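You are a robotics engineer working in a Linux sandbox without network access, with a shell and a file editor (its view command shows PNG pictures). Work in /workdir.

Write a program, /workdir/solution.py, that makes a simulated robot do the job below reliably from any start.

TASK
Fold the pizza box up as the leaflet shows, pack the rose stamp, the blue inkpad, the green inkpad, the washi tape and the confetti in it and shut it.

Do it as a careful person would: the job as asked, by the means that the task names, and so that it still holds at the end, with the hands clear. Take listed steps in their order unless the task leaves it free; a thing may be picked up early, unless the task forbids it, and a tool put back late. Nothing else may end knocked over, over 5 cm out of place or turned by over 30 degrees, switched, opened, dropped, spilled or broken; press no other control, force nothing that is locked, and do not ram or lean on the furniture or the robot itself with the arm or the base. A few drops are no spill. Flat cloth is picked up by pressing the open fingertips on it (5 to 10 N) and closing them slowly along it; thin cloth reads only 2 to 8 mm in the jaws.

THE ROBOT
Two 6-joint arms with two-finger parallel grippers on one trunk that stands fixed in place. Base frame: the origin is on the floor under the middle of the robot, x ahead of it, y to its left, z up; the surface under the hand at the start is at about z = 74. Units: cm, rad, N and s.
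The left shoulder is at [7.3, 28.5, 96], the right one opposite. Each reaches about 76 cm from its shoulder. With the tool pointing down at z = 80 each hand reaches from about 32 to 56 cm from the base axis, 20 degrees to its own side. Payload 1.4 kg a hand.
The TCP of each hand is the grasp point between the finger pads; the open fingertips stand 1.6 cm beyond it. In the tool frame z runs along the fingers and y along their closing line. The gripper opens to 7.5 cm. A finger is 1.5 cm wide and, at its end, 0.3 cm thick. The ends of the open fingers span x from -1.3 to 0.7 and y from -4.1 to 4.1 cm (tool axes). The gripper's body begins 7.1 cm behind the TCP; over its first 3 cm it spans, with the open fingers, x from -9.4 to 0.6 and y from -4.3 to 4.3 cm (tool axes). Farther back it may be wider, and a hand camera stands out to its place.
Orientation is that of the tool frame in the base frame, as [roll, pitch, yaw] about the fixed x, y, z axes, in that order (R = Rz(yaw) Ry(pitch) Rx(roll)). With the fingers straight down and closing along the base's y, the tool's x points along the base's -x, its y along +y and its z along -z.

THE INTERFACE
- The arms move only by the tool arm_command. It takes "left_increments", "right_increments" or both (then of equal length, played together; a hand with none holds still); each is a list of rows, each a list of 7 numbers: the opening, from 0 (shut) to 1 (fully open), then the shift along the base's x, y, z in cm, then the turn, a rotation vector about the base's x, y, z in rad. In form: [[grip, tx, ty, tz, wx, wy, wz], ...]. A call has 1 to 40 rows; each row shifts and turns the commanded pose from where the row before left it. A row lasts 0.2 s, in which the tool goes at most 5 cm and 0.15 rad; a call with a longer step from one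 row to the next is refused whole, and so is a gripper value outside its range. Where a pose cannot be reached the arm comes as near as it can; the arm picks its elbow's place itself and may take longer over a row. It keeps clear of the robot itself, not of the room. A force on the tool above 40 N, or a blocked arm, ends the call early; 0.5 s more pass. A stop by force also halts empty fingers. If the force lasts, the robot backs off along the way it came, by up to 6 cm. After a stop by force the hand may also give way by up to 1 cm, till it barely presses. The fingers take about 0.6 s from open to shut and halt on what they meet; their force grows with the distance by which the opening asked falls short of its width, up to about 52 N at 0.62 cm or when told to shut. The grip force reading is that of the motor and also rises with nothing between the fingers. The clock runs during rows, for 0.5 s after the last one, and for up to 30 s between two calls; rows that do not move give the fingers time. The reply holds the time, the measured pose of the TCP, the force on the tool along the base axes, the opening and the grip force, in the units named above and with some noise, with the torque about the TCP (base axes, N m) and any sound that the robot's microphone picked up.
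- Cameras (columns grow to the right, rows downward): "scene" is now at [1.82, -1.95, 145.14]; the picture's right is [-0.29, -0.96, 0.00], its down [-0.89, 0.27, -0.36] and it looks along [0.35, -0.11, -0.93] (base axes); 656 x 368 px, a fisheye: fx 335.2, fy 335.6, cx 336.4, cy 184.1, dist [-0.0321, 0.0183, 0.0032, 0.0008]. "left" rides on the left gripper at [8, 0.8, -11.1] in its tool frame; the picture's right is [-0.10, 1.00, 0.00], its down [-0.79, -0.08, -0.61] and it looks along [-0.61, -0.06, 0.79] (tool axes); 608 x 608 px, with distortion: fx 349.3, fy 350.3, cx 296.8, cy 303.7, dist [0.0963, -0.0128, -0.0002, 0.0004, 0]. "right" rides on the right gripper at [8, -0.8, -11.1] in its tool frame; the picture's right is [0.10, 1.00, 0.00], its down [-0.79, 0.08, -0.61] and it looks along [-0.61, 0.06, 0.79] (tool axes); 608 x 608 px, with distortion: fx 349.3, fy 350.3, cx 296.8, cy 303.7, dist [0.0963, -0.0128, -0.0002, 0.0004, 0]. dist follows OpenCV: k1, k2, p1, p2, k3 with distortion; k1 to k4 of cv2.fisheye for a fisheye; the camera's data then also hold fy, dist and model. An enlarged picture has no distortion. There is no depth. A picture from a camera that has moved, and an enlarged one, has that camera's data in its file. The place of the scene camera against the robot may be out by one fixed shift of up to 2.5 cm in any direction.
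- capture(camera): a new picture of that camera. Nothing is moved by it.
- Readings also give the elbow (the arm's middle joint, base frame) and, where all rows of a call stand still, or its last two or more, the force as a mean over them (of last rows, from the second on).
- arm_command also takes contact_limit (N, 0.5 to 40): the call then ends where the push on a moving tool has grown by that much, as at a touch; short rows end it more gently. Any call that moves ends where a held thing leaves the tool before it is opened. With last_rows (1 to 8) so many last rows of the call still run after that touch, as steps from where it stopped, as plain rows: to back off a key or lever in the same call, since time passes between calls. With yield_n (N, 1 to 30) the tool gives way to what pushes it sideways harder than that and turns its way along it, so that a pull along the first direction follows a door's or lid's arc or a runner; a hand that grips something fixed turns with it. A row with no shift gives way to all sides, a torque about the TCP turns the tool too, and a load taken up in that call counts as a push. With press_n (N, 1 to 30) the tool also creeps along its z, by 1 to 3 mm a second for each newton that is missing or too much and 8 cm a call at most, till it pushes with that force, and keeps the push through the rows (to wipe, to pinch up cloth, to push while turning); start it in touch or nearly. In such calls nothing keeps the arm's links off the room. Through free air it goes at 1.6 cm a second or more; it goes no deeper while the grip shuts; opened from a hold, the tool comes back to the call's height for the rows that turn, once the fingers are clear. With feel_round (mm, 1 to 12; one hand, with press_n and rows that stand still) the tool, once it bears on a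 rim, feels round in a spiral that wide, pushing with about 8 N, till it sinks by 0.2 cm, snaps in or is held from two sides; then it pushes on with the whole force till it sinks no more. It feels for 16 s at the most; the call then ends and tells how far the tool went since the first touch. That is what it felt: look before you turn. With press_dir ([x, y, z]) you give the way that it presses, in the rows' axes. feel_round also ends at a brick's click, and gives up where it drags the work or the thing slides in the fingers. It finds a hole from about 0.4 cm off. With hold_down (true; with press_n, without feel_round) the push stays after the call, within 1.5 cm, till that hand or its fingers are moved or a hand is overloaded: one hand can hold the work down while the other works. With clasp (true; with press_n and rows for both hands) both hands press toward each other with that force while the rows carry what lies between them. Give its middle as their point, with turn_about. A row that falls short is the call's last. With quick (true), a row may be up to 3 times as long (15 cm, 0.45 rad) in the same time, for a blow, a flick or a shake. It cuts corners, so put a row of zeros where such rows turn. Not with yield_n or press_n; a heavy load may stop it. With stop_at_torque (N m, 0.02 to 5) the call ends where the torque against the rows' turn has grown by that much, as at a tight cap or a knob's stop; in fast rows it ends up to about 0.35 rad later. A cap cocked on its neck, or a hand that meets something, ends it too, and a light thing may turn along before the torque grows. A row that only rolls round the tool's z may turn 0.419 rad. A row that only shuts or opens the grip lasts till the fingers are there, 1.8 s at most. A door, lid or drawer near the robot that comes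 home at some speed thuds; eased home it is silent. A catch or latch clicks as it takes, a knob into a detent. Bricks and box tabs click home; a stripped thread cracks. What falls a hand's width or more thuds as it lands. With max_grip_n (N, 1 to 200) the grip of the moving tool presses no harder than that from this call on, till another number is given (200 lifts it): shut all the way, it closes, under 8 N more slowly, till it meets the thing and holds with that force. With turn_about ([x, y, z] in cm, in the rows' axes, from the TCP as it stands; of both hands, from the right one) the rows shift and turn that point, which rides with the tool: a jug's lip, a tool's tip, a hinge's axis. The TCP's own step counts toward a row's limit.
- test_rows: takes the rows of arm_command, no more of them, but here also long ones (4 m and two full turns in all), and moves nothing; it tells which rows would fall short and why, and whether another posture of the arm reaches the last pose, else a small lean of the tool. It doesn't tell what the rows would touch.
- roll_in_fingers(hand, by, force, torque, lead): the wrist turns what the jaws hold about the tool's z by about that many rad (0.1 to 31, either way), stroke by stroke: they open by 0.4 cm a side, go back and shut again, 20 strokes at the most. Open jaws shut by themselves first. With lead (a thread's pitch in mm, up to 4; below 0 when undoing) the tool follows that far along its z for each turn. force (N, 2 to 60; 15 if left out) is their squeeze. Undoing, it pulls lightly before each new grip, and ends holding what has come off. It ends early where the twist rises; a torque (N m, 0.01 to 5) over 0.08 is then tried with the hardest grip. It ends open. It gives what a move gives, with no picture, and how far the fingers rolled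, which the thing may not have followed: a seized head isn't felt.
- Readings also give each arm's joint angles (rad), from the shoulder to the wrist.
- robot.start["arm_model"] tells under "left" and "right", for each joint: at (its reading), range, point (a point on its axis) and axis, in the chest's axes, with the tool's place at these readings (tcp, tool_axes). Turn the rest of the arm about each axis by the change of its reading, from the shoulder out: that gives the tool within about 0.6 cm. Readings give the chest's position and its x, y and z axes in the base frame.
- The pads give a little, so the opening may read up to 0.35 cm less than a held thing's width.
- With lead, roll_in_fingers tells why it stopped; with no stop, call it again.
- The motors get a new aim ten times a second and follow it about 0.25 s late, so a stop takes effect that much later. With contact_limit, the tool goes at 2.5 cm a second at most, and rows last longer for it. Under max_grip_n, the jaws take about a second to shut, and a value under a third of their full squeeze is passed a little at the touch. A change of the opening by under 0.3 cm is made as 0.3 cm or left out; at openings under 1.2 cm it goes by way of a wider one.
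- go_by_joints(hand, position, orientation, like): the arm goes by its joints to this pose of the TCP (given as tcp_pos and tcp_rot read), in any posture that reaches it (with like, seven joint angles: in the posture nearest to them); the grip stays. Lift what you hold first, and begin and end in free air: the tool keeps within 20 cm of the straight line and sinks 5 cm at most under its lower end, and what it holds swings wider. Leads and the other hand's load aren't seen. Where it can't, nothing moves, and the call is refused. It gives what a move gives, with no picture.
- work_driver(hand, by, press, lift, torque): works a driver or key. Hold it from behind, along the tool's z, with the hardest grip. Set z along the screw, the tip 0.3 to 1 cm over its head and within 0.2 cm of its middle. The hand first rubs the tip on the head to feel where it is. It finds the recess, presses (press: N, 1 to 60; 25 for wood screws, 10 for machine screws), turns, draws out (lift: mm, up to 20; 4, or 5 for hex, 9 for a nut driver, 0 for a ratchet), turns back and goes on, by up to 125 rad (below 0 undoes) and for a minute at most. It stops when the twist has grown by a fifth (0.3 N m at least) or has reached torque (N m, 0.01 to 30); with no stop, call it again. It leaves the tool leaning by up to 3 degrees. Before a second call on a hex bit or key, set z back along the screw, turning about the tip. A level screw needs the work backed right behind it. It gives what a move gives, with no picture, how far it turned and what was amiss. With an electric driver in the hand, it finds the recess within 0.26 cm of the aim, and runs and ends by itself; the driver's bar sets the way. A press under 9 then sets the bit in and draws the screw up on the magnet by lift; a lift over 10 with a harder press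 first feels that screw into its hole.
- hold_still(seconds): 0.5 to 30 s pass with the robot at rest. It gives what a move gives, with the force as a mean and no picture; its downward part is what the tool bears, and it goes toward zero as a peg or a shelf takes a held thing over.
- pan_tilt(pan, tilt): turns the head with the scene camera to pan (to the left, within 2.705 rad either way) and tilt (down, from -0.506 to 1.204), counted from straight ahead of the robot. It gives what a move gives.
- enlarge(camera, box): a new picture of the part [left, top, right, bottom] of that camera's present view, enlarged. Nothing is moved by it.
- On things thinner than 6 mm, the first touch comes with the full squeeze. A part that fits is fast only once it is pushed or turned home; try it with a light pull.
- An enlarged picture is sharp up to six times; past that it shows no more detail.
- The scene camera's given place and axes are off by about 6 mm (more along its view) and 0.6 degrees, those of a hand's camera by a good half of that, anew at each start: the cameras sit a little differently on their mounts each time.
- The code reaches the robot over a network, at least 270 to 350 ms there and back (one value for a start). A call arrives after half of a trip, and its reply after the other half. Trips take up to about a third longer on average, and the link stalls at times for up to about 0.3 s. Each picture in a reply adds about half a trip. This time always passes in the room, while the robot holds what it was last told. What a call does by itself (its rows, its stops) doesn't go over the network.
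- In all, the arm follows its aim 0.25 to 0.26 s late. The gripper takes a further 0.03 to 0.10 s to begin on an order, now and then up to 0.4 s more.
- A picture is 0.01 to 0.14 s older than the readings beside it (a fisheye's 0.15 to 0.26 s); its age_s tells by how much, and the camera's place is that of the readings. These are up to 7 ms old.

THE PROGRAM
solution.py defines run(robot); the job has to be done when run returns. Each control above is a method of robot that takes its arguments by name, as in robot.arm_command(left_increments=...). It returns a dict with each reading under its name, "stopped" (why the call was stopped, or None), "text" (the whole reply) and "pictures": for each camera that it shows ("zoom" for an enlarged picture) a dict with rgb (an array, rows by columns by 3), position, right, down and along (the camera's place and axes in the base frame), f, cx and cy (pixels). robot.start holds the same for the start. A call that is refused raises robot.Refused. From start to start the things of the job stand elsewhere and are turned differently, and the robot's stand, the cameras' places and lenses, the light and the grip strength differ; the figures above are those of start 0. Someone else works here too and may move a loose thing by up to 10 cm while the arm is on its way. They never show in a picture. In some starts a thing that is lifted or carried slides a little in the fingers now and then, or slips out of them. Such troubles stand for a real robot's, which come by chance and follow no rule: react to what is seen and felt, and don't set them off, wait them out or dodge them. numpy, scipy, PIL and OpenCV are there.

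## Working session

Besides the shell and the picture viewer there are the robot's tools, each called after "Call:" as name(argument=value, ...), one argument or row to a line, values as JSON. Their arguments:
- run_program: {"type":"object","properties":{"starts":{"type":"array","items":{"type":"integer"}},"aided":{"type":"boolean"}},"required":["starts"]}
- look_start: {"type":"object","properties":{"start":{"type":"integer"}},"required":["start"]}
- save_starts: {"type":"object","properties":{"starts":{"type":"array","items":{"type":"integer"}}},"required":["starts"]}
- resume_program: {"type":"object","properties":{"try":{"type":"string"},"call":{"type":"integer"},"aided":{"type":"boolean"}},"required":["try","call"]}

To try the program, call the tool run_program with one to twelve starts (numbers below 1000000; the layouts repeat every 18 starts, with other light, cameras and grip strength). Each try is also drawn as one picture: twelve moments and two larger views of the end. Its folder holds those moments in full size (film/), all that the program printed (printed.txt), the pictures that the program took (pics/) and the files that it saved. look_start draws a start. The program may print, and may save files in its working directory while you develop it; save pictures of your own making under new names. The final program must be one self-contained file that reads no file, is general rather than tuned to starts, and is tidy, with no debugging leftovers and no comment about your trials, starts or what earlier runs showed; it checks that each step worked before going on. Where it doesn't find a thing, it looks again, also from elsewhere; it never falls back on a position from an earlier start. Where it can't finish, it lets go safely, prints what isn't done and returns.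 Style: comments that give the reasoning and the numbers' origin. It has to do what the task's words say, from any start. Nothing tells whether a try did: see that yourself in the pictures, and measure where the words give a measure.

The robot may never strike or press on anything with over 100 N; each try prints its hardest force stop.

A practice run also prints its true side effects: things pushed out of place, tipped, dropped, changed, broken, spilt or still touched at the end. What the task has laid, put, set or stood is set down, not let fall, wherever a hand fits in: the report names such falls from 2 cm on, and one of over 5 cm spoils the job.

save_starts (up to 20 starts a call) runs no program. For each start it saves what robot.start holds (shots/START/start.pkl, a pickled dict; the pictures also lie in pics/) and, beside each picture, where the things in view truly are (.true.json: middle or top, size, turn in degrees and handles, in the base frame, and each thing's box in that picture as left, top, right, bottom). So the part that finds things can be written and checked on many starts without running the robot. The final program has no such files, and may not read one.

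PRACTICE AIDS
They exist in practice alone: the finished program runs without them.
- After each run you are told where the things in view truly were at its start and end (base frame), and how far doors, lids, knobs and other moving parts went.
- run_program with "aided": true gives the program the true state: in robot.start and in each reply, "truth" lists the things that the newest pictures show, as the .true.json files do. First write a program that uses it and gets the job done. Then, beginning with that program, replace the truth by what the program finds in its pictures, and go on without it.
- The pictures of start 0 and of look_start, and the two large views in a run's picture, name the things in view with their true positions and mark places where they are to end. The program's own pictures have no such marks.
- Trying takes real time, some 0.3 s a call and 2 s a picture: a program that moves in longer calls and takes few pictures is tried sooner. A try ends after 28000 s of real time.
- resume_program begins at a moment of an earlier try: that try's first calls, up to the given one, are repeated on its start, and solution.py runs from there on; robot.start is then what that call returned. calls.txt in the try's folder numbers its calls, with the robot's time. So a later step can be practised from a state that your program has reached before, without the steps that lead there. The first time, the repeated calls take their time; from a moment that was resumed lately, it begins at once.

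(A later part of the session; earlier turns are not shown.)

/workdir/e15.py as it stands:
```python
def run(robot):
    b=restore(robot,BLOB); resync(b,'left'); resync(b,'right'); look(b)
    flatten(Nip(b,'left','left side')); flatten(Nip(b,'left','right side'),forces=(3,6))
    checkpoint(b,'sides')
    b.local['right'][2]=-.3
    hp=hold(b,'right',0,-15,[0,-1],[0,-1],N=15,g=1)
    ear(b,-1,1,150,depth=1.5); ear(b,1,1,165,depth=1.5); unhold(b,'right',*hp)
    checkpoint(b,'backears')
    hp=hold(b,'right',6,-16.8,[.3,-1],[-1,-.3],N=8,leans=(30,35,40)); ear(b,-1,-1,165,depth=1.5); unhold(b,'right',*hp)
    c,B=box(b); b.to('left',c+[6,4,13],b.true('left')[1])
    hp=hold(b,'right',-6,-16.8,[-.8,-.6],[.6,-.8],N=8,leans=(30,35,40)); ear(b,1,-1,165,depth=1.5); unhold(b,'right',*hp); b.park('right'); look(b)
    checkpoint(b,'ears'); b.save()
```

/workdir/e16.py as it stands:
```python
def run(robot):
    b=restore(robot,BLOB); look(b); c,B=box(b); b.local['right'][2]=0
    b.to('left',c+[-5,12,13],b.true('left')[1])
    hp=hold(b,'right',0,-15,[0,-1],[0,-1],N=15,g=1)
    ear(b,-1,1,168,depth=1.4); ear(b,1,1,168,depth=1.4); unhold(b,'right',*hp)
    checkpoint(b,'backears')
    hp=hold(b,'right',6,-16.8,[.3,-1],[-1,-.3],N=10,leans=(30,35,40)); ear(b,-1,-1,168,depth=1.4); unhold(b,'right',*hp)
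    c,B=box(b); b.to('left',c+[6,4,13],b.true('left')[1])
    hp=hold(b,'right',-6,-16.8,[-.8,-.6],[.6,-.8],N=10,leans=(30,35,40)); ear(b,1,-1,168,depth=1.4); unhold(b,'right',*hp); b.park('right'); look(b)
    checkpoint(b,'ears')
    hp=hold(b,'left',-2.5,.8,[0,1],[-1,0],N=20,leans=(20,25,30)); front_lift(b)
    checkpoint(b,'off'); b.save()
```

```bash
cd /workdir; ls; cat mk.sh; wc -l lib*.py src/*.py e14.py e15.py e16.py
```

```text
an1.py
an2.py
an3.py
an4.py
an5.py
an6.py
an7.py
e1.py
e10.py
e11.py
e12.py
e13.py
e14.py
e15.py
e16.py
e2.py
e3.py
e4.py
e5.py
e6.py
e7.py
e8.py
e9.py
geo0.py
lastrun.sh
lib0.py
lib1.py
lib2.py
lib3.py
lib4.py
lib5.py
mk.sh
mont.py
pics
runs
shots
solution.py
src
start0
w
#!/bin/bash
# mk.sh exp.py [checkpoint]
cat src/a_base.py src/b_box.py lib1.py lib2.py lib3.py lib4.py lib5.py > solution.py
if [ -n "$2" ]; then echo "BLOB='$(base64 -w0 $2)'" >> solution.py; fi
cat $1 >> solution.py
   56 lib0.py
   53 lib1.py
  103 lib2.py
   54 lib3.py
  108 lib4.py
   88 lib5.py
   73 src/a_base.py
   89 src/b_box.py
   18 e14.py
   12 e15.py
   12 e16.py
  666 total
```

```bash
cd /workdir; cat src/a_base.py src/b_box.py
```

```text
import numpy as np
import cv2
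from scipy.spatial.transform import Rotation

UP = np.array([0.0, 0.0, 1.0])
HANDS = ("left", "right")
TABLE = 74.0


def unit(v):
    v = np.asarray(v, float)
    return v / np.linalg.norm(v)


def turn(vector):
    """Rotation matrix of a rotation vector."""
    return cv2.Rodrigues(np.asarray(vector, float))[0]


def turn_of(matrix):
    """Rotation vector of a rotation matrix."""
    return Rotation.from_matrix(matrix).as_rotvec()


def axes(z, x):
    """Tool axes with the fingers along z and the camera side as near to x as can be."""
    z = unit(z)
    x = unit(np.asarray(x, float) - z * np.dot(x, z))
    return np.column_stack([x, np.cross(z, x), z])


class Chain:
    """Kinematics of one arm, from robot.start["arm_model"]."""

    def __init__(self, start, hand):
        model = start["arm_model"][hand]
        used = [0, 1, 3, 4, 5, 6]
        chest = np.array(start["chest position"], float)
        self.used = used
        self.at = np.array(model["at"])[used]
        self.low, self.high = np.array(model["range"])[used].T
        self.points = np.array(model["point"])[used] + chest
        self.dirs = np.array([unit(a) for a in np.array(model["axis"])[used]])
        self.tcp = np.array(model["tcp"]) + chest
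        u, _, vt = np.linalg.svd(np.array(model["tool_axes"]).T)
        self.tool = u @ vt

    def forward(self, q):
        """TCP, tool axes, and each joint's point and axis at the joint angles q."""
        R, t = np.eye(3), np.zeros(3)
        points, dirs = np.empty((6, 3)), np.empty((6, 3))
        for i in range(6):
            points[i], dirs[i] = R @ self.points[i] + t, R @ self.dirs[i]
            step = turn(dirs[i] * (q[i] - self.at[i]))
            R, t = step @ R, step @ (t - points[i]) + points[i]
        return R @ self.tcp + t, R @ self.tool, points, dirs

    def inverse(self, p, R, q):
        """Joint angles nearest to q for a pose, and by how much (cm) they miss it."""
        q = np.array(q, float)
        for _ in range(40):
            p0, R0, points, dirs = self.forward(q)
            miss = np.r_[p - p0, 20 * turn_of(R @ R0.T)]
            if miss @ miss < 1e-6:
                break
            J = np.vstack([np.cross(dirs, p0 - points).T, 20 * dirs.T])
            step = np.linalg.solve(J.T @ J + 0.5 * np.eye(6), J.T @ miss)
            step *= min(1.0, 0.4 / max(np.abs(step).max(), 1e-9))
            new = np.clip(q + step, self.low, self.high)
            if np.abs(new - q).max() < 1e-5:
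                break
            q = new
        return q, float(np.linalg.norm(miss))


# The blank, in its own frame: u across (right side at +u), v from the front wall toward the lid,
# origin under the middle of the bottom. Each panel: parent, a point on its crease, the crease's
# axis (a positive angle folds it up and in) and its outline as it lies flat.
CARD = 0.16


def _both(half):
    return half + [(-u, v) for u, v in reversed(half)]


def _panels():
    panels = {
        "bottom": (None, None, None, _both([(8.13, -7.06), (8.13, 7.06)])),
        "front": ("bottom", (0, -7.06), (-1, 0), _both([(8.2, -12.3), (8.2, -7.06)])),
        "top": ("front", (0, -12.23), (-1, 0), _both([(7.9, -12.81), (7.9, -12.23)])),
        "inner": ("top", (0, -12.81), (-1, 0), _both(
            [(2.7, -17.9), (2.95, -18.17), (6.05, -18.17), (6.3, -17.9), (7.6, -17.9), (7.88, -12.81)])),
        "back": ("bottom", (0, 7.06), (1, 0), _both([(8.15, 7.06), (8.15, 12.3)])),
        "lid": ("back", (0, 12.2), (1, 0), _both([(7.78, 12.2), (7.78, 25.5)])),
        "flap": ("lid", (0, 25.4), (1, 0), _both([(7.3, 25.4), (6.1, 29.95)])),
    }
    for s, name in ((-1, "L"), (1, "R")):
        def mirrored(points):
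            return [(s * u, v) for u, v in points][::s]
        panels["side" + name] = ("bottom", (s * 8.13, 0), (0, -s), mirrored(
            [(8.13, -6.88), (13.3, -6.88), (13.3, 6.88), (8.13, 6.88)]))
        ear = [(8.4, 6.78), (13.15, 6.78), (13.15, 10.75), (12.15, 12.75), (8.4, 12.75)]
        panels["earB" + name] = ("side" + name, (0, 6.78), (1, 0), mirrored(ear))
        panels["earF" + name] = ("side" + name, (0, -6.78), (-1, 0), mirrored([(u, -v) for u, v in ear[::-1]]))
        panels["wing" + name] = ("lid", (s * 7.66, 0), (0, -s), mirrored(
            [(7.66, 12.85), (8.55, 13.0), (9.45, 13.55), (10.35, 14.5), (11.25, 15.85), (12.15, 17.6),
             (12.15, 23.3), (7.66, 25.0)]))
    return panels


PANELS = _panels()
OUTLINES = {n: np.array([(u, v, CARD / 2) for u, v in p[3]]) for n, p in PANELS.items()}


def panel_frames(angles):
    """For each panel the (R, t) that takes its flat points to their folded place; angles in degrees."""
    frames = {}
    for name, (parent, point, axis, _) in PANELS.items():
        if parent is None:
            frames[name] = np.eye(3), np.zeros(3)
            continue
        R0, t0 = frames[parent]
        R = turn(np.radians(angles.get(name, 0.0)) * np.array([*axis, 0.0]))
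        pivot = np.array([*point, CARD / 2])
        frames[name] = R0 @ R, R0 @ (pivot - R @ pivot) + t0
    return frames


class View:
    """A picture with its camera; R's columns are the picture's right, down and along."""

    def __init__(self, picture):
        self.rgb = picture["rgb"]
        self.p = np.array(picture["position"], float)
        u, _, vt = np.linalg.svd(np.column_stack([picture[k] for k in ("right", "down", "along")]))
        self.R = u @ vt
        self.f = np.array([picture["f"], picture.get("fy", picture["f"])], float)
        self.c = np.array([picture["cx"], picture["cy"]], float)
        self.model, self.dist = picture.get("model"), picture.get("dist")

    def pixels(self, local):
        """Pixels of points given in the camera's axes."""
        X, Y, Z = np.moveaxis(local, -1, 0)
        if self.model == "fisheye":
            r = np.maximum(np.hypot(X, Y), 1e-9)
            t = np.arctan2(r, Z)
            k = self.dist
            scale = t * (1 + k[0] * t**2 + k[1] * t**4 + k[2] * t**6 + k[3] * t**8) / r
            x, y = X * scale, Y * scale
        else:
            Z = np.maximum(Z, 0.3)
            x, y = X / Z, Y / Z
            if self.model == "radial":
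                k1, k2, p1, p2, k3 = self.dist
                r2 = np.minimum(x * x + y * y, 2.0)  # the polynomial holds only within the picture
                s = 1 + k1 * r2 + k2 * r2**2 + k3 * r2**3
                x, y = (x * s + 2 * p1 * x * y + p2 * (r2 + 2 * x * x),
                        y * s + p1 * (r2 + 2 * y * y) + 2 * p2 * x * y)
        return np.stack([x, y], -1) * self.f + self.c

    def project(self, points):
        return self.pixels((np.asarray(points, float) - self.p) @ self.R)
```

```bash
cd /workdir; cat lib1.py lib2.py
```

```text
import pickle,time
np.set_printoptions(precision=2,suppress=True,linewidth=200)
rv=turn; logr=turn_of; frame=axes
def rpy(a): return Rotation.from_euler('xyz',a).as_matrix()
DOWN=frame([0,0,-1],[-1,0,0])
class Rob:
    def __init__(s,robot):
        s.r=robot; s.last=robot.start
        s.cmd={h:s.meas(h) for h in HANDS}
        s.grip={h:min(1,s.last[h+'_finger_gap']/7.5) for h in HANDS}
        s.chain={h:Chain(robot.start,h) for h in HANDS}
        s.log=[]
    def meas(s,h): return np.array(s.last[h+'_tcp_pos'],float),rpy(s.last[h+'_tcp_rot'])
    def q(s,h): return np.array(s.last[h+'_joint angles'])[[0,1,3,4,5,6]]
    def force(s,h): return np.array(s.last[h+'_contact_force'])
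    def go(s,step=4,rstep=.14,hold=0,kw={},**T):
        n=1
        for h,(p,R,g) in T.items():
            p0,R0=s.cmd[h]
            n=max(n,int(np.ceil(np.linalg.norm(np.array(p)-p0)/step)),int(np.ceil(np.linalg.norm(logr(R@R0.T))/rstep)))
        rows={h:[[g,*((np.array(p)-s.cmd[h][0])/n),*(logr(R@s.cmd[h][1].T)/n)]]*n+[[g,0,0,0,0,0,0]]*hold for h,(p,R,g) in T.items()}
        for i in range(0,n+hold,40):
            s.last=s.r.arm_command(**{h+'_increments':[[float(x) for x in r] for r in v[i:i+40]] for h,v in rows.items()},**kw)
            if s.last['stopped']: print('STOP',s.last['stopped']); break
        for h,(p,R,g) in T.items():
            s.cmd[h]=(np.array(p,float),R); s.grip[h]=g
        s.log.append(dict(cmd=dict(s.cmd),rep={k:v for k,v in s.last.items() if k!='pictures'}))
        return s.last
    def cap(s,cam):
        r=s.r.capture(camera=cam); s.log.append(dict(cmd=dict(s.cmd),rep={k:v for k,v in s.last.items() if k!='pictures'},cam=cam,pic=r['pictures'][cam])); return r['pictures'][cam]
    def save(s): pickle.dump((s.r.start,s.log),open('log.pkl','wb'))
    def rep(s,h,tag=''):
        p,R=s.meas(h); c,Rc=s.cmd[h]
        print(tag,h,'t',s.last['time'],'p',p,'err',p-c,'rerr',np.degrees(logr(R@Rc.T)),'F',s.force(h),'gap',s.last[h+'_finger_gap'])
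def truth(r):
    return {t['name'].replace('pizza box ',''):t for t in r['truth']}
SH={'left side':'LS','right side':'RS','left front ear':'LFE','right front ear':'RFE','left back ear':'LBE','right back ear':'RBE','front wall':'FW','wall top':'WT','inner wall':'IW','back wall':'BW','lid':'LID','lid flap':'FL','left lid wing':'LW','right lid wing':'RW'}
def tstr(r):
    T=truth(r); b=T.get('pizza box')
    return (f"box {b['centre']} {b['yaw']} t{b['tilt']} " if b else '')+' '.join(f"{s}={T[n]['now']:.0f}" for n,s in SH.items() if n in T and abs(T[n]['now'])>.5)
def zoom(robot,pic,P,half):
    q=project(pic,P); 
    return robot.enlarge(camera='scene',box=[int(q[0]-half),int(max(0,q[1]-half)),int(q[0]+half),int(min(368,q[1]+half))])
def project(pic,P):
    P=np.asarray(P,float); d=P-pic['position']
    X,Y,Z=d@pic['right'],d@pic['down'],d@pic['along']
    x,y=X/Z,Y/Z; m=pic.get('model'); 
    if m=='fisheye':
        r=np.hypot(X,Y); t=np.arctan2(r,Z); k=pic['dist']; td=t*(1+k[0]*t**2+k[1]*t**4+k[2]*t**6+k[3]*t**8); x,y=X*td/np.maximum(r,1e-9),Y*td/np.maximum(r,1e-9)
    elif m=='radial':
        k1,k2,p1,p2,k3=pic['dist']; r2=x*x+y*y; s=1+k1*r2+k2*r2**2+k3*r2**3
        x,y=x*s+2*p1*x*y+p2*(r2+2*x*x),y*s+p1*(r2+2*y*y)+2*p2*x*y
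    return np.stack([pic['f']*x+pic['cx'],pic.get('fy',pic['f'])*y+pic['cy']],-1)
from scipy.optimize import least_squares
from scipy.ndimage import map_coordinates
exec_an1=None
MASS=np.array([0.15,1.24,0.85,0.46,0.35,0.55])
KP=np.array([80,80,80,10,10,10.])
FLEX=np.radians([.03,.03,.03,.6,.6,.6])
def gravity(ch,q):
    p,R,pts,dirs=ch.forward(q)
    com=np.array([pts[0],(pts[1]+pts[2])/2,(pts[2]+pts[3])/2,(pts[3]+pts[4])/2,(pts[4]+pts[5])/2,pts[5]+3*R[:,2]])
    return np.array([np.cross(com[i:]-pts[i],-9.81*MASS[i:,None]*UP).sum(0)@dirs[i] for i in range(6)])/100
class Rob2(Rob):
    def __init__(s,robot):
        super().__init__(robot)
        s.x={h:np.zeros(12) for h in HANDS}; s.obs={h:[] for h in HANDS}; s.local={h:np.zeros(3) for h in HANDS}
    def qm(s,h): return s.chain[h].inverse(*s.meas(h),s.q(h))[0]
    def true(s,h):
        q=s.qm(h); ch=s.chain[h]
        p,R,_,_=ch.forward(q+s.x[h][:6]+FLEX*gravity(ch,q)); return p+1.6*R[:,2]+s.local[h],R
    def observe(s,h,c,B,w=1):
        v=View(s.cap(h)); p,R=s.meas(h); q=s.qm(h); x=s.x[h]
        cp=R.T@(v.p-p); cR=R.T@v.R
        tip,Rt=s.true(h); v.p=tip-1.6*Rt[:,2]+Rt@(cp+x[6:9]); v.R=Rt@turn(x[9:12])@cR
        res=pnp(v,c,B,radii=(45,30,15,8,4,3) if len(s.obs[h])<4 else (20,10,5,3))
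        if res is None or res[2].max()>.5: print('no pnp',res and res[:3]); return None
        s.obs[h].append((q,gravity(s.chain[h],q),cp,cR,v.p,v.R,w/(.15+res[2].max())))
        Rt2=v.R@(turn(x[9:12])@cR).T; tip2=v.p-Rt2@(cp+x[6:9])+1.6*Rt2[:,2]
        return tip2,Rt2,tip,Rt
    def fit(s,h):
        ch=s.chain[h]
        def res(x):
            r=[]
            for q,g,cp,cR,vp,vR,w in s.obs[h]:
                p,R,_,_=ch.forward(q+x[:6]+FLEX*g); Rc=R@turn(x[9:12])@cR; pc=p+R@(cp+x[6:9]); Dm=vR@Rc.T; tip=p+1.6*R[:,2]
                r.append(w*np.r_[vp+Dm@(tip-pc)-tip,20*logr(Dm)])
            return np.r_[np.ravel(r),x[:6]/.04,x[6:9]/.3,x[9:12]/.006]
        s.x[h]=least_squares(res,s.x[h]).x
    def plan(s,h,tip,R,F=(0,0,0),q0=None):
        F=np.array(F,float); M=F[3:] if len(F)>3 else np.zeros(3); F=F[:3]
        ch=s.chain[h]; tip=np.array(tip,float)-s.local[h]
        q,m=ch.inverse(tip-1.6*R[:,2],R,s.q(h) if q0 is None else q0)
        if m>.3: print('unreachable',h,tip,round(m,2),q)
        _,_,pts,dirs=ch.forward(q); tau=(np.cross(dirs,tip-pts)@F+dirs@M)/100
        qc=q-s.x[h][:6]-FLEX*(gravity(ch,q)-tau)+tau/KP
        qq=np.clip(qc,ch.low+[.02,.02,.25,.02,.02,.02],ch.high-.02)
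        if np.abs(qq-qc).max()>.005: print('clipped',h,qq-qc)
        return qq
    def mkrows(s,h,qs,gs):
        rows=[]; p0,R0=s.cmd[h]
        for q,g in zip(qs,gs):
            p,R,_,_=s.chain[h].forward(q); rows.append([float(x) for x in (g,*(p-p0),*logr(R@R0.T))]); p0,R0=p,R
        return rows,(p0,R0)
    def play(s,tracks,kw={},hold=0):
        rows={};end={}
        for h,(qs,gs) in tracks.items():
            rows[h],end[h]=s.mkrows(h,qs,gs); rows[h]+=[[float(gs[-1]),0,0,0,0,0,0]]*hold
        n=len(rows[h])
        for i in range(0,n,40):
            s.last=s.r.arm_command(**{h+'_increments':v[i:i+40] for h,v in rows.items()},**kw)
            extra=[l for l in s.last['text'].split('\n') if not l.startswith(('time','left_','right_','chest','head','left joints','right joints','stops so'))]
            if extra: print('NOTE',extra)
            bad=s.last['stopped'] or 'out of reach' in s.last['text']
            if bad: break
        for h,(qs,gs) in tracks.items():
            s.cmd[h]=s.meas(h) if bad else end[h]; s.grip[h]=gs[-1]
        s.log.append(dict(cmd=dict(s.cmd),rep={k:v for k,v in s.last.items() if k!='pictures'}))
    def qcmd(s,h): return s.chain[h].inverse(*s.cmd[h],s.q(h))[0]
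    def track(s,h,pts,step=4):
        q0=s.qcmd(h); g0=s.grip[h]; ch=s.chain[h]; qs=[];gs=[]
        for tip,R,g,F in pts:
            q=s.plan(h,tip,R,F,q0); n=1
            while True:
                P=[ch.forward(q0+(q-q0)*k/n)[:2] for k in range(n+1)]
                m=max(max(np.linalg.norm(a[0]-b[0])/step,np.linalg.norm(logr(a[1]@b[1].T))/.14) for a,b in zip(P,P[1:]))
                if m<=1: break
                n=max(n+1,int(n*m))
            qs+=[q0+(q-q0)*k/n for k in range(1,n+1)]; gs+=[g0+(g-g0)*k/n for k in range(1,n+1)]; q0=q; g0=g
        return qs,gs
    def path(s,h,pts,step=4,**k): s.play({h:s.track(h,pts,step)},**k)
    def to(s,h,tip,R,g=None,F=(0,0,0),**k): s.path(h,[(tip,R,s.grip[h] if g is None else g,F)],**k)
    def park(s,h): s.to(h,[25,45 if h=='left' else -30,98],DOWN,0)
    def calibrate(s,h,c,B):
        W=lambda u,v,z: c+B@np.array([u,v,z]); sg=1 if h=='left' else -1
        base=np.array([6,30*sg,74]); out=unit(c-base); side=np.cross(UP,out)
        for (u,v,z,lean,roll) in [(0,0,12,.35,0),(4,-6,10,.6,1.2),(-4,-6,10,.5,-1.2),(-3,4,8,.8,0),(0,0,7,.3,1.5),(0,-3,7,.3,-1.5)]:
            while True:
                R=frame(out*np.sin(lean)-UP*np.cos(lean),-out*np.cos(roll)+side*np.sin(roll))
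                if s.chain[h].inverse(W(u,v,z)-1.6*R[:,2],R,s.q(h))[1]<.1 or lean>1.2: break
                lean+=.1
            s.to(h,W(u,v,z),R,hold=2); o=s.observe(h,c,B); s.fit(h)
        print(h,'cal',np.degrees(s.x[h][:6]),s.x[h][6:9],len(s.obs[h]))
def box(b):
    return boxpose(truth(b.last))
def checkpoint(b,name):
    d=dict(b.__dict__); d['r']=None; d['log']=[]; d['chain']={h:dict(v.__dict__) for h,v in b.chain.items()}; d['last']={k:v for k,v in b.last.items() if k!='pictures'}
    print('CHECKPOINT',name,b.last['time']); pickle.dump(d,open(name+'.ck','wb'))
def restore(robot,blob):
    import base64
    b=Rob2.__new__(Rob2); b.__dict__=pickle.loads(base64.b64decode(blob)); b.r=robot; b_time=b.last['time']
    for h in HANDS:
        c=Chain.__new__(Chain); c.__dict__=b.chain[h]; b.chain[h]=c
    b.last=robot.start
    if robot.start['time']>b_time+.5: b.cmd={h:b.meas(h) for h in HANDS}; b.grip={h:min(1,b.last[h+'_finger_gap']/7.5) for h in HANDS}
    return b
```

```bash
cd /workdir; cat lib4.py lib5.py e14.py
```

```text
HINGE={'left side':((-8.13,0),(-1,0),5.17),'right side':((8.13,0),(1,0),5.17),'left lid wing':((-7.66,20.4),(-1,0),4.49),'right lid wing':((7.66,20.4),(1,0),4.49),'lid flap':((0,25.4),(0,1),4.55),'inner wall':((0,-12.23),(0,-1),5.67)}
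def ang(b,name):
    T=truth(b.last); 
    if name not in T: return np.nan
    return T[name]['now']+(T['wall top']['now'] if name=='inner wall' and 'wall top' in T else 0)
class Nip:
    """x inward from the crease, z up"""
    def __init__(s,b,h,name,side=None,Tmax=.5):
        s.b,s.h,s.name=b,h,name; s.update(); s.L=HINGE[name][2]
        best=[]
        for s.side in ([1,-1] if side is None else [side]):
            w=0
            for T in (0,Tmax):
                tip,R=s.pose(T,7.4,1,0); ch=b.chain[h]; q,m=ch.inverse(tip-1.6*R[:,2],R,np.r_[b.q(h)[:3],1.2,1.5,0]*[1,1,1,1,1,1] if 0 else np.r_[b.q(h)[:5],0]); w+=m*10+abs(q[5])*.1
            best.append((w,s.side))
        s.side=min(best)[1]; print(name,best)
    def update(s):
        c,B=box(s.b); o,out,_=HINGE[s.name]; s.o=c+B@np.r_[o,0]; s.inw=-B@np.r_[out,0]; s.al=np.cross(UP,s.inw)
    def pose(s,T,gap,x,z):
        """pose of the middle of the tips, with the inner tip's pad edge at x,z"""
        R=frame(-UP*np.cos(T)-s.inw*np.sin(T),s.al*s.side); yo=-s.inw*np.cos(T)+UP*np.sin(T)
        return s.o+s.inw*x+UP*z+yo*gap/2+.3*R[:,0],R
    def pt(s,T,gap,x,z,N=0,g=None):
        tip,R=s.pose(T,gap,x,z); F=-N*UP; yo=-s.inw*np.cos(T)+UP*np.sin(T)
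        return tip,R,(gap/7.5 if g is None else g),np.r_[F,np.cross(-yo*gap/2,F)]
    def state(s):
        t,R=s.b.true(s.h); gap=s.b.last[s.h+'_finger_gap']; T=np.arcsin(-R[:,2]@s.inw); yo=-s.inw*np.cos(T)+UP*np.sin(T); p=t-yo*gap/2-s.o
        return T,gap,p@s.inw,p[2]
    def say(s,tag):
        T,gap,x,z=s.state(); b=s.b
        print(f'  {tag}: T {np.degrees(T):.0f} gap {gap:.2f} x {x:.2f} z {z:.2f} Fz {b.force(s.h)[2]:.0f} G {b.last[s.h+"_finger_force"]:.0f}',tstr(b.last))
    def grip(s,g,G=200,hold=3): s.b.play({s.h:([s.b.qcmd(s.h)],[g])},kw=dict(max_grip_n=G),hold=hold)
    def hover(s,x=1.3,T=0,z=7,look=True):
        s.b.path(s.h,[s.pt(T,7.4,x,z)],kw=dict(max_grip_n=200))
        if look: s.b.cap(s.h); s.update()
    def land(s,a,N=15,T=-.03,touch=False):
        b=s.b
        b.path(s.h,[s.pt(T,7.4,a,1.2)],step=2)
        if touch:
            b.path(s.h,[s.pt(T,7.4,a,.16,4)],hold=1); b.local[s.h][2]-=s.state()[3]-.16; print('  local',b.local[s.h])
        b.path(s.h,[s.pt(T,7.4,a,.16,N)],hold=1)
    def leave(s,T,gap,x,z=.16):
        b=s.b; b.path(s.h,[s.pt(T,gap,x,z+.5,0,b.grip[s.h])]); s.grip(1)
        b.path(s.h,[s.pt(T/2,7.4,x,7)])
    def lift(s,a=1.3,N=15,G=8,Tm=27,touch=False):
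        b=s.b; s.hover(a); s.land(a,N,touch=touch); s.grip(0,G,5); s.say('shut'); T,gap,x,z=s.state()
        b.path(s.h,[s.pt(np.radians(t),gap,x,.16,N,0) for t in np.linspace(0,Tm,5)]); s.say('tilt')
        s.leave(np.radians(Tm),gap,x); s.say('free')
    def stand(s,th0,G=12,Tm=27,a=.5):
        b=s.b; s.hover(a); s.land(a,2); s.grip(0,G,5); s.say('shut'); T,gap,x,z=s.state()
        hh=s.L*np.sin(np.radians(th0))-.1
        def P(th,T=0):
            th=np.radians(th); r=s.L-hh/np.sin(th-T); g=hh/np.tan(th-T)+.1
            return s.pt(T,max(g,0),-r*np.cos(th)+.1,r*np.sin(th)+.1,2,0)
        b.path(s.h,[P(t) for t in np.linspace(th0+3,45,6)],step=1); s.say('45')
        b.path(s.h,[P(t) for t in (52,60,70,80,89)],step=1); s.say('90')
        b.path(s.h,[P(89+t,np.radians(t)) for t in np.linspace(5,Tm,5)],step=1); s.say('over')
        b.path(s.h,[P(89+t,np.radians(t)) for t in np.linspace(Tm,-10,4)],step=2); s.grip(1); b.path(s.h,[s.pt(0,7.4,3,8)]); s.say('free')
    def nip(s,a,g1,Tm=27,N=12):
        b=s.b; T=np.radians(Tm); s.hover(a,0,8)
        b.path(s.h,[s.pt(0,7.4,a,1.2),s.pt(T,7.4,a,.8),s.pt(T,7.4,a,.3,N)],step=2,hold=1); s.say('land')
        gs=np.linspace(7.4,g1,12)[1:]
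        b.path(s.h,[s.pt(T,g,a,.3,N) for g in gs],kw=dict(max_grip_n=20),hold=2); s.say('nip')
        b.path(s.h,[s.pt(T,g,a,.3,N) for g in np.linspace(g1,7.4,6)[1:]]+[s.pt(T,7.4,a,1),s.pt(0,7.4,a,2),s.pt(0,7.4,a,8)]); s.say('free')
    def out(s,T,gap,x,z,g=None,F=(0,0)):
        """row with the outer tip's pad edge at x,z; F=(inward, up) on that tip"""
        tip,R=s.pose(T,gap,x+gap*np.cos(T),z-gap*np.sin(T)); Fw=F[0]*s.inw+F[1]*UP; yo=-s.inw*np.cos(T)+UP*np.sin(T)
        return tip,R,(gap/7.5 if g is None else g),np.r_[Fw,np.cross(yo*gap/2,Fw)]
    def fold(s,th0,top=165,T0=-20,Tm=45,move=None):
        b=s.b; r=np.radians; L=s.L
        hh=min(2.0,(L*np.sin(r(th0))-.2)/np.cos(r(T0)))
        def P(th,T,gap,back=0,g=None,F=(0,0)):
            th,T=r(th),r(T); x=-L*np.cos(th)-hh*np.sin(T)-back*np.cos(T); z=L*np.sin(th)+.08-hh*np.cos(T)+max(0,back*np.sin(T))
            return s.out(T,gap,x,z,g,F)
        p=P(th0,T0,6,1); b.path(s.h,[(p[0]+5*UP,)+p[1:]],kw=dict(max_grip_n=200)); b.cap(s.h); s.update()
        b.path(s.h,[P(th0,T0,6,1),P(th0,T0,hh/np.tan(r(th0-T0))+.8,.2)],step=1.5); s.say('astride')
        pts=[]
        for psi in np.linspace(th0-T0,62,4)[:4 if th0-T0<62 else 0]: pts.append(P(psi+T0,T0,hh/np.tan(r(psi))+.2))
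        b.path(s.h,pts+[P(78+T0,T0,.5,g=0),P(90+T0,T0,.16,g=0)],step=1,hold=3); s.say('pinched')
        b.path(s.h,[P(90+T,T,.16,g=0) for T in np.linspace(T0,0,3)[1:]]); s.say('90')
        if move is not None:
            s.o=s.o+move; b.path(s.h,[P(90,0,.16,g=0)],step=1.5); s.say('moved')
        b.path(s.h,[P(90+T,T,.16,g=0,F=(0,-1)) for T in np.linspace(0,Tm,5)[1:]]); s.say('over')
        rad=L-hh
        def Q(th,T,gap,f=0): return s.out(r(T),gap,-rad*np.cos(r(th))-.1*np.sin(r(th)),.08+rad*np.sin(r(th))-.1*np.cos(r(th)),F=(0,-f))
        b.path(s.h,[Q(92+Tm,Tm,1.3,5),Q(150,25,2.2,6)]); s.say('press1')
        b.path(s.h,[Q(top,5,3,7)],hold=2); s.say('press2'); b.cap(s.h)
        b.path(s.h,[Q(150,3,3.5,3),Q(130,0,4),Q(110,0,4),Q(90,0,4),Q(65,0,4)],step=1.5); s.say('back')
        p=Q(65,0,4); b.path(s.h,[(p[0]+5*UP,)+p[1:]]); s.say('free')

    def P(s,th,T,gap,hh,back=0,g=None,F=(0,0),up=0):
        th,T=np.radians(th),np.radians(T); L=s.L
        x=-L*np.cos(th)-(hh-up)*np.sin(T)-back*np.cos(T); z=L*np.sin(th)+.08-(hh-up)*np.cos(T)+back*np.sin(T)
        return s.out(T,gap,x,max(z,.25),g,F)
    def pinch(s,th0,T0,G=40):
        b=s.b; r=np.radians
        hh=s.hh=min(2.0,(s.L*np.sin(r(th0))-.3)/np.cos(r(T0)))
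        b.path(s.h,[s.P(th0,T0,6,hh,1,up=hh+2.5)],kw=dict(max_grip_n=G)); b.cap(s.h); s.update()
        b.path(s.h,[s.P(th0,T0,6,hh,1,up=hh+.5),s.P(th0,T0,6,hh,1),s.P(th0,T0,hh/np.tan(r(th0-T0))+1.2,hh,.4)],step=1.5); s.say('astride')
        pts=[s.P(psi+T0,T0,hh/np.tan(r(psi))+.2,hh) for psi in np.linspace(th0-T0,62,4)[:4 if th0-T0<62 else 0]]
        b.path(s.h,pts+[s.P(78+T0,T0,.5,hh,g=0),s.P(90+T0,T0,.16,hh,g=0)],step=1,hold=3); s.say('pinched'); s.T=T0
    def tilt(s,T,hold=0):
        n=int(abs(T-s.T)//10+1); s.b.path(s.h,[s.P(90+t,t,.16,s.hh,g=0) for t in np.linspace(s.T,T,n+1)[1:]],hold=hold); s.T=T; s.say('tilt')
    def release(s,away=True):
        s.b.path(s.h,[s.P(90+s.T,s.T,4,s.hh,2)],hold=2); s.say('open')
        if away: s.b.path(s.h,[s.P(90+s.T,s.T,4,s.hh,2,up=5)]); s.say('away')
def resync(b,h):
    p,R=b.meas(h); b.last=b.r.go_by_joints(hand=h,position=[float(x) for x in p+UP*.5],orientation=[float(x) for x in b.last[h+'_tcp_rot']]); b.cmd[h]=(p+UP*.5,R); b.rep(h,'resync')
def best_pose(b,h,tip,cands):
    ch=b.chain[h]
    for R in cands:
        q,m=ch.inverse(tip-1.6*R[:,2],R,np.array([0,.7,1.2,.8,1.57,0]))
        if m<.05 and (q>ch.low+[.1,.1,.35,.15,.1,.1]).all() and (q<ch.high-.12).all(): return R
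    print('no pose',h,tip); return cands[-1]
def hold(b,h,u,v,top,x,N=10,leans=(20,25,30,35,40,45),g=0):
    c,B=box(b); tip=c+B@[u,v,.16]; d=unit(B@np.r_[top,0])
    R=best_pose(b,h,tip,[frame(-UP*np.cos(t)-d*np.sin(t),B@np.r_[x,0]) for t in np.radians(leans)])
    b.path(h,[(tip+UP*9,R,g,(0,0,0)),(tip+UP*1,R,g,(0,0,0))]); b.path(h,[(tip,R,g,(0,0,-3))],step=.4,hold=1)
    b.local[h][2]-=np.clip(b.true(h)[0][2]-74.2,-1,1); b.path(h,[(tip,R,g,(0,0,-N))],hold=1); b.rep(h,'hold'); return tip,R
def unhold(b,h,tip,R): b.path(h,[(tip,R,b.grip[h],(0,0,0)),(tip+UP*9,R,b.grip[h],(0,0,0))])
def support(R,n,depth):
    pts=np.array([(x,y,0) for x in (-1.3-.7*depth,.7) for y in (-.3-.25*depth,.3+.25*depth)])
    return (pts@R.T@n).max()
def ear(b,su,sv,top,xdir,h='left',rad=4.2,depth=2):
    nm=('left ' if su<0 else 'right '); side=ang(b,nm+'side'); name=nm+('front' if sv<0 else 'back')+' ear'
    c,B=box(b); R=frame(-UP,B@np.r_[xdir,0]); key='ear'+('F' if sv<0 else 'B')+('L' if su<0 else 'R')
    def P(e,back=0,F=0):
        Rr,t=panel_frames({key:e,'side'+key[-1]:side+(90-side)*min(1,max(0,e)/30)})[key]
        p=c+B@(Rr@[su*13.1,sv*(6.78+rad),.08]+t); n=B@Rr[:,2]; n[2]=0; n=unit(n)
        p=p-n*(support(R,n,depth)+.08+back); p[2]=74+5.1-depth
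        return p,R,0,n*F
    e0=ang(b,name); e0=0 if np.isnan(e0) else e0
    p=P(e0,1); b.path(h,[(p[0]+UP*5,)+p[1:],p]); 
    b.path(h,[P(e,0,.5+e/100) for e in np.linspace(e0+10,top,9)],step=1.5,hold=1); print(' ear',tstr(b.last))
    b.path(h,[P(e) for e in np.linspace(top-20,top*.6-20,4)],step=2); p=P(top*.6-20); b.path(h,[(p[0]+UP*5,)+p[1:]]); print(' free',tstr(b.last))
def feasible(b,h,poses):
    ch=b.chain[h]; q=np.array([0,.7,1.2,.8,1.57,0]); worst=9
    for p in poses:
        q,m=ch.inverse(p[0]-1.6*p[1][:,2],p[1],q); worst=min(worst,-m if m>.05 else min((q-ch.low-[0,0,.25,0,0,0]).min(),(ch.high-q).min()))
    return worst
def ear(b,su,sv,top,h='left',depth=2):
    name=('left ' if su<0 else 'right ')+('front' if sv<0 else 'back')+' ear'
    def P(e,sx,gap=0,up=0,M=0):
        t=np.radians(e); d=B@[-su*np.sin(t),sv*np.cos(t),0]; rad=4.6 if sx>0 else 4.0
        return c+B@[su*8.13,sv*6.78,5.1-depth+up]+d*rad,frame(-UP,d*sx),gap/7.5,np.r_[0,0,0,0,0,su*sv*M]
    c,B=box(b)
    opts=[(feasible(b,h,[P(e,sx) for e in np.linspace(e0,top,6)]),e0,sx) for e0 in (0,12,24) for sx in (-1,1)]
    _,e0,sx=next((o for o in opts if o[0]>.12),max(opts)); print(name,np.round(opts,2).tolist(),e0,sx)
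    def A(gap,up): p=P(0,sx,gap,up); return (p[0],P(e0,sx)[1],p[2],p[3])
    b.path(h,[A(6,6)],kw=dict(max_grip_n=200)); b.cap(h); c,B=box(b)
    b.path(h,[A(6,3),A(6,0)],step=2); b.path(h,[P(e0,sx,0)],hold=4); print(' pinch',b.last[h+'_finger_gap'],tstr(b.last))
    b.path(h,[P(e,sx,M=10+e/8) for e in np.linspace(e0+10,top,9)],hold=1); print(' rolled',b.last[h+'_finger_gap'],tstr(b.last))
    e=min(top*.6-8,90); b.path(h,[P(x,sx) for x in np.linspace(top-10,e,4)]); b.path(h,[P(e,sx,3.5)],hold=2); b.path(h,[P(e,sx,3.5,7)]); print(' free',tstr(b.last))
def look(b,cam='scene'):
    r=b.r.capture(camera=cam); b.last=b.last|{'truth':r['truth']}; b.log.append(dict(cmd=dict(b.cmd),rep={k:v for k,v in b.last.items() if k!='pictures'},cam=cam,pic=r['pictures'][cam]))
HINGE['front wall']=((0,-7.06),(0,-1),5.17)
def dvec(phi): phi=np.radians(phi); return np.array([-np.cos(phi),np.sin(phi)])
def nvec(phi): phi=np.radians(phi); return np.array([np.sin(phi),np.cos(phi)])
def flap_pt(f,a,r): return np.array([0,.08])+5.17*dvec(f)+.58*dvec(f+a/2)+r*dvec(f+a)-.08*nvec(f+a)
def two(n,inner,outer,Fi=(0,0),Fo=(0,0),g=None):
    d=np.array(inner)-outer; gap=np.hypot(*d); T=-np.arctan2(d[1],d[0]); tip,R=n.pose(T,gap,*inner)
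    W=lambda f:f[0]*n.inw+f[1]*UP
    return tip,R,(gap/7.5 if g is None else g),np.r_[W(Fi)+W(Fo),np.cross(W(d/2),W(Fi)-W(Fo))]
def flatten(n,a=5.2,N=14,rr=3.2,top=150,forces=(3,6,10),G=40):
    b=n.b; h=n.h; r=np.radians
    def Q(th,rr,N,F=0):
        o=rr*dvec(th)-.08*nvec(th)+[0,.08]; f=F*nvec(th)
        return two(n,np.array([a,.3]),o,(-f[0],-N),f)
    T0=r(8)
    b.path(h,[n.pt(T0,7.4,a,7)],kw=dict(max_grip_n=G)); b.cap(h); n.update()
    b.path(h,[n.pt(T0,7.4,a,1.5)],step=2); b.path(h,[n.pt(T0,7.4,a,.2,4)],step=.4,hold=1); b.local[h][2]-=n.state()[3]-.2
    b.path(h,[n.pt(T0,7.4,a,.2,N)],hold=1); n.say('land')
    b.path(h,[n.pt(r(t),g,a,.25,N) for t,g in ((14,6.9),(22,6.4),(29,5.8))]+[Q(120,rr,N),Q(138,rr,N,1)],hold=1); n.say('up')
    for F in forces:
        b.path(h,[Q(top,rr,N-4,F)],hold=2); n.say(str(F))
    b.path(h,[Q(th,rr,N) for th in (140,120)]+[n.pt(r(t),g,a,.25,N) for t,g in ((25,5.6),(15,6.8),(8,7.4))]); n.say('back')
    b.path(h,[n.pt(T0,7.4,a,1),n.pt(T0,7.4,a,7)]); n.say('free')

def front_lift(b):
    n=Nip(b,'right','front wall',side=1); r=np.radians
    def Pd(f,a,s,T,F=(0,0)):
        beta=90+T; E=flap_pt(f,a,5.09)
        p=E-s*dvec(beta) if f+a<beta else flap_pt(f,a,5.09-s)
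        return n.out(r(T),3,p[0],max(p[1],.05),None,F)
    T=r(-8); gap=3; F=4; b.local['right']=np.r_[-.7*n.inw[:2],0]
    b.path('right',[n.out(T,gap,-12.5,4)]); b.cap('right'); n.update()
    b.path('right',[n.out(T,gap,-12.5,1.2)],step=2); b.path('right',[n.out(T,gap,-12.5,.1,F=(0,-4))],step=.4,hold=1)
    b.local['right'][2]-=n.state()[3]-.47
    def engage(): b.path('right',[n.out(T,gap,-12,.05,F=(0,-3)),n.out(T,gap,-10.84,.05,F=(7,-3))],step=.7,hold=1)
    def back(): b.path('right',[n.out(T,gap,-12.5,.5)],step=1.5); fsay(n,'back')
    engage(); b.path('right',[Pd(1,2,0,-8,(F,0)),Pd(5,8,0,-6,(F,0)),Pd(1,2,0,-8,(F-1,0))],step=.6); back()
    engage(); b.path('right',[Pd(1,4,0,-8,(F,0)),Pd(8,18,.2,-4,(F,0)),Pd(20,26,.2,0,(F-1,0)),Pd(40,28,.3,0,(1.5,0)),Pd(60,28,.4,0,(1.5,0))],step=1); fsay(n,'top')
    b.path('right',[Pd(40,28,.5,-10),Pd(20,15,.5,-25),n.out(r(-45),3,-14,3),n.out(r(-55),0,-12.5,2.5)]); fsay(n,'off'); b.cap('right')
def fsay(n,tag):
    b=n.b; T,gap,x,z=n.state(); F=b.force(n.h)
    print(f'{tag}: T {np.degrees(T):.0f} gap {gap:.2f} in {x:.2f} {z:.2f} out {x-gap*np.cos(T):.2f} {z+gap*np.sin(T):.2f} F {F@n.inw:.0f} {F[2]:.0f} G {b.last[n.h+"_finger_force"]:.0f}',tstr(b.last)[4:])
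def run(robot):
    b=restore(robot,BLOB); n=Nip(b,'right','front wall',side=1); r=np.radians
    say=lambda t:fsay(n,t)
    def U(f,a,rr,T,gap,F=1.5):
        i=flap_pt(f,a,rr); d=np.array([np.cos(r(T)),-np.sin(r(T))]); i=i-.3*d
        return two(n,i,i-max(gap,.01)*d,F*nvec(f+a))
    b.path('right',[U(26,0,2.6,-58,1,0),U(40,10,2.9,-60,3,0),U(55,15,3.2,-62,5,.5)],step=1.5); say('55')
    b.path('right',[U(70,18,3.4,-62,5,1),U(85,22,3.5,-62,5,1)],step=1.5); say('85'); b.cap('right')
    def W(f,a,rr,z,cl=.5,F=1):
        i=flap_pt(f,a,rr); o=np.array([0,.08])+z*dvec(f)-(.08+cl)*nvec(f); d=unit(i-o)
        return two(n,i-.3*d*max(0,d@nvec(f+a)),o,F*nvec(f+a))
    for f,a,rr,z,F in [(86,55,3.5,3.8,1.5),(86,75,3.5,3.8,2),(86,100,3.5,3.6,3),(86,125,3.4,3.0,3),(87,150,3.2,2.5,2),(88,170,3,2.2,1)]:
        b.path('right',[W(f,a,rr,z,.6 if a<140 else .2,F)],step=1.5,hold=1); say(f'w{a}'); b.cap('right')
        if ang(b,'inner wall')<a-45: return
    b.path('right',[two(n,(.66,2.2),np.array([-.08,2.2]),g=0)],hold=4,kw=dict(max_grip_n=40)); say('shut')
    b.path('right',[n.pt(0,4,2.3,2.2)],hold=2); b.path('right',[n.pt(-.3,4,1.3,8)]); say('free')
    t,R=b.true('left'); unhold(b,'left',t,R); b.to('left',[30,35,92],DOWN); b.park('right'); look(b); print(tstr(b.last))
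    checkpoint(b,'front'); b.save()
```

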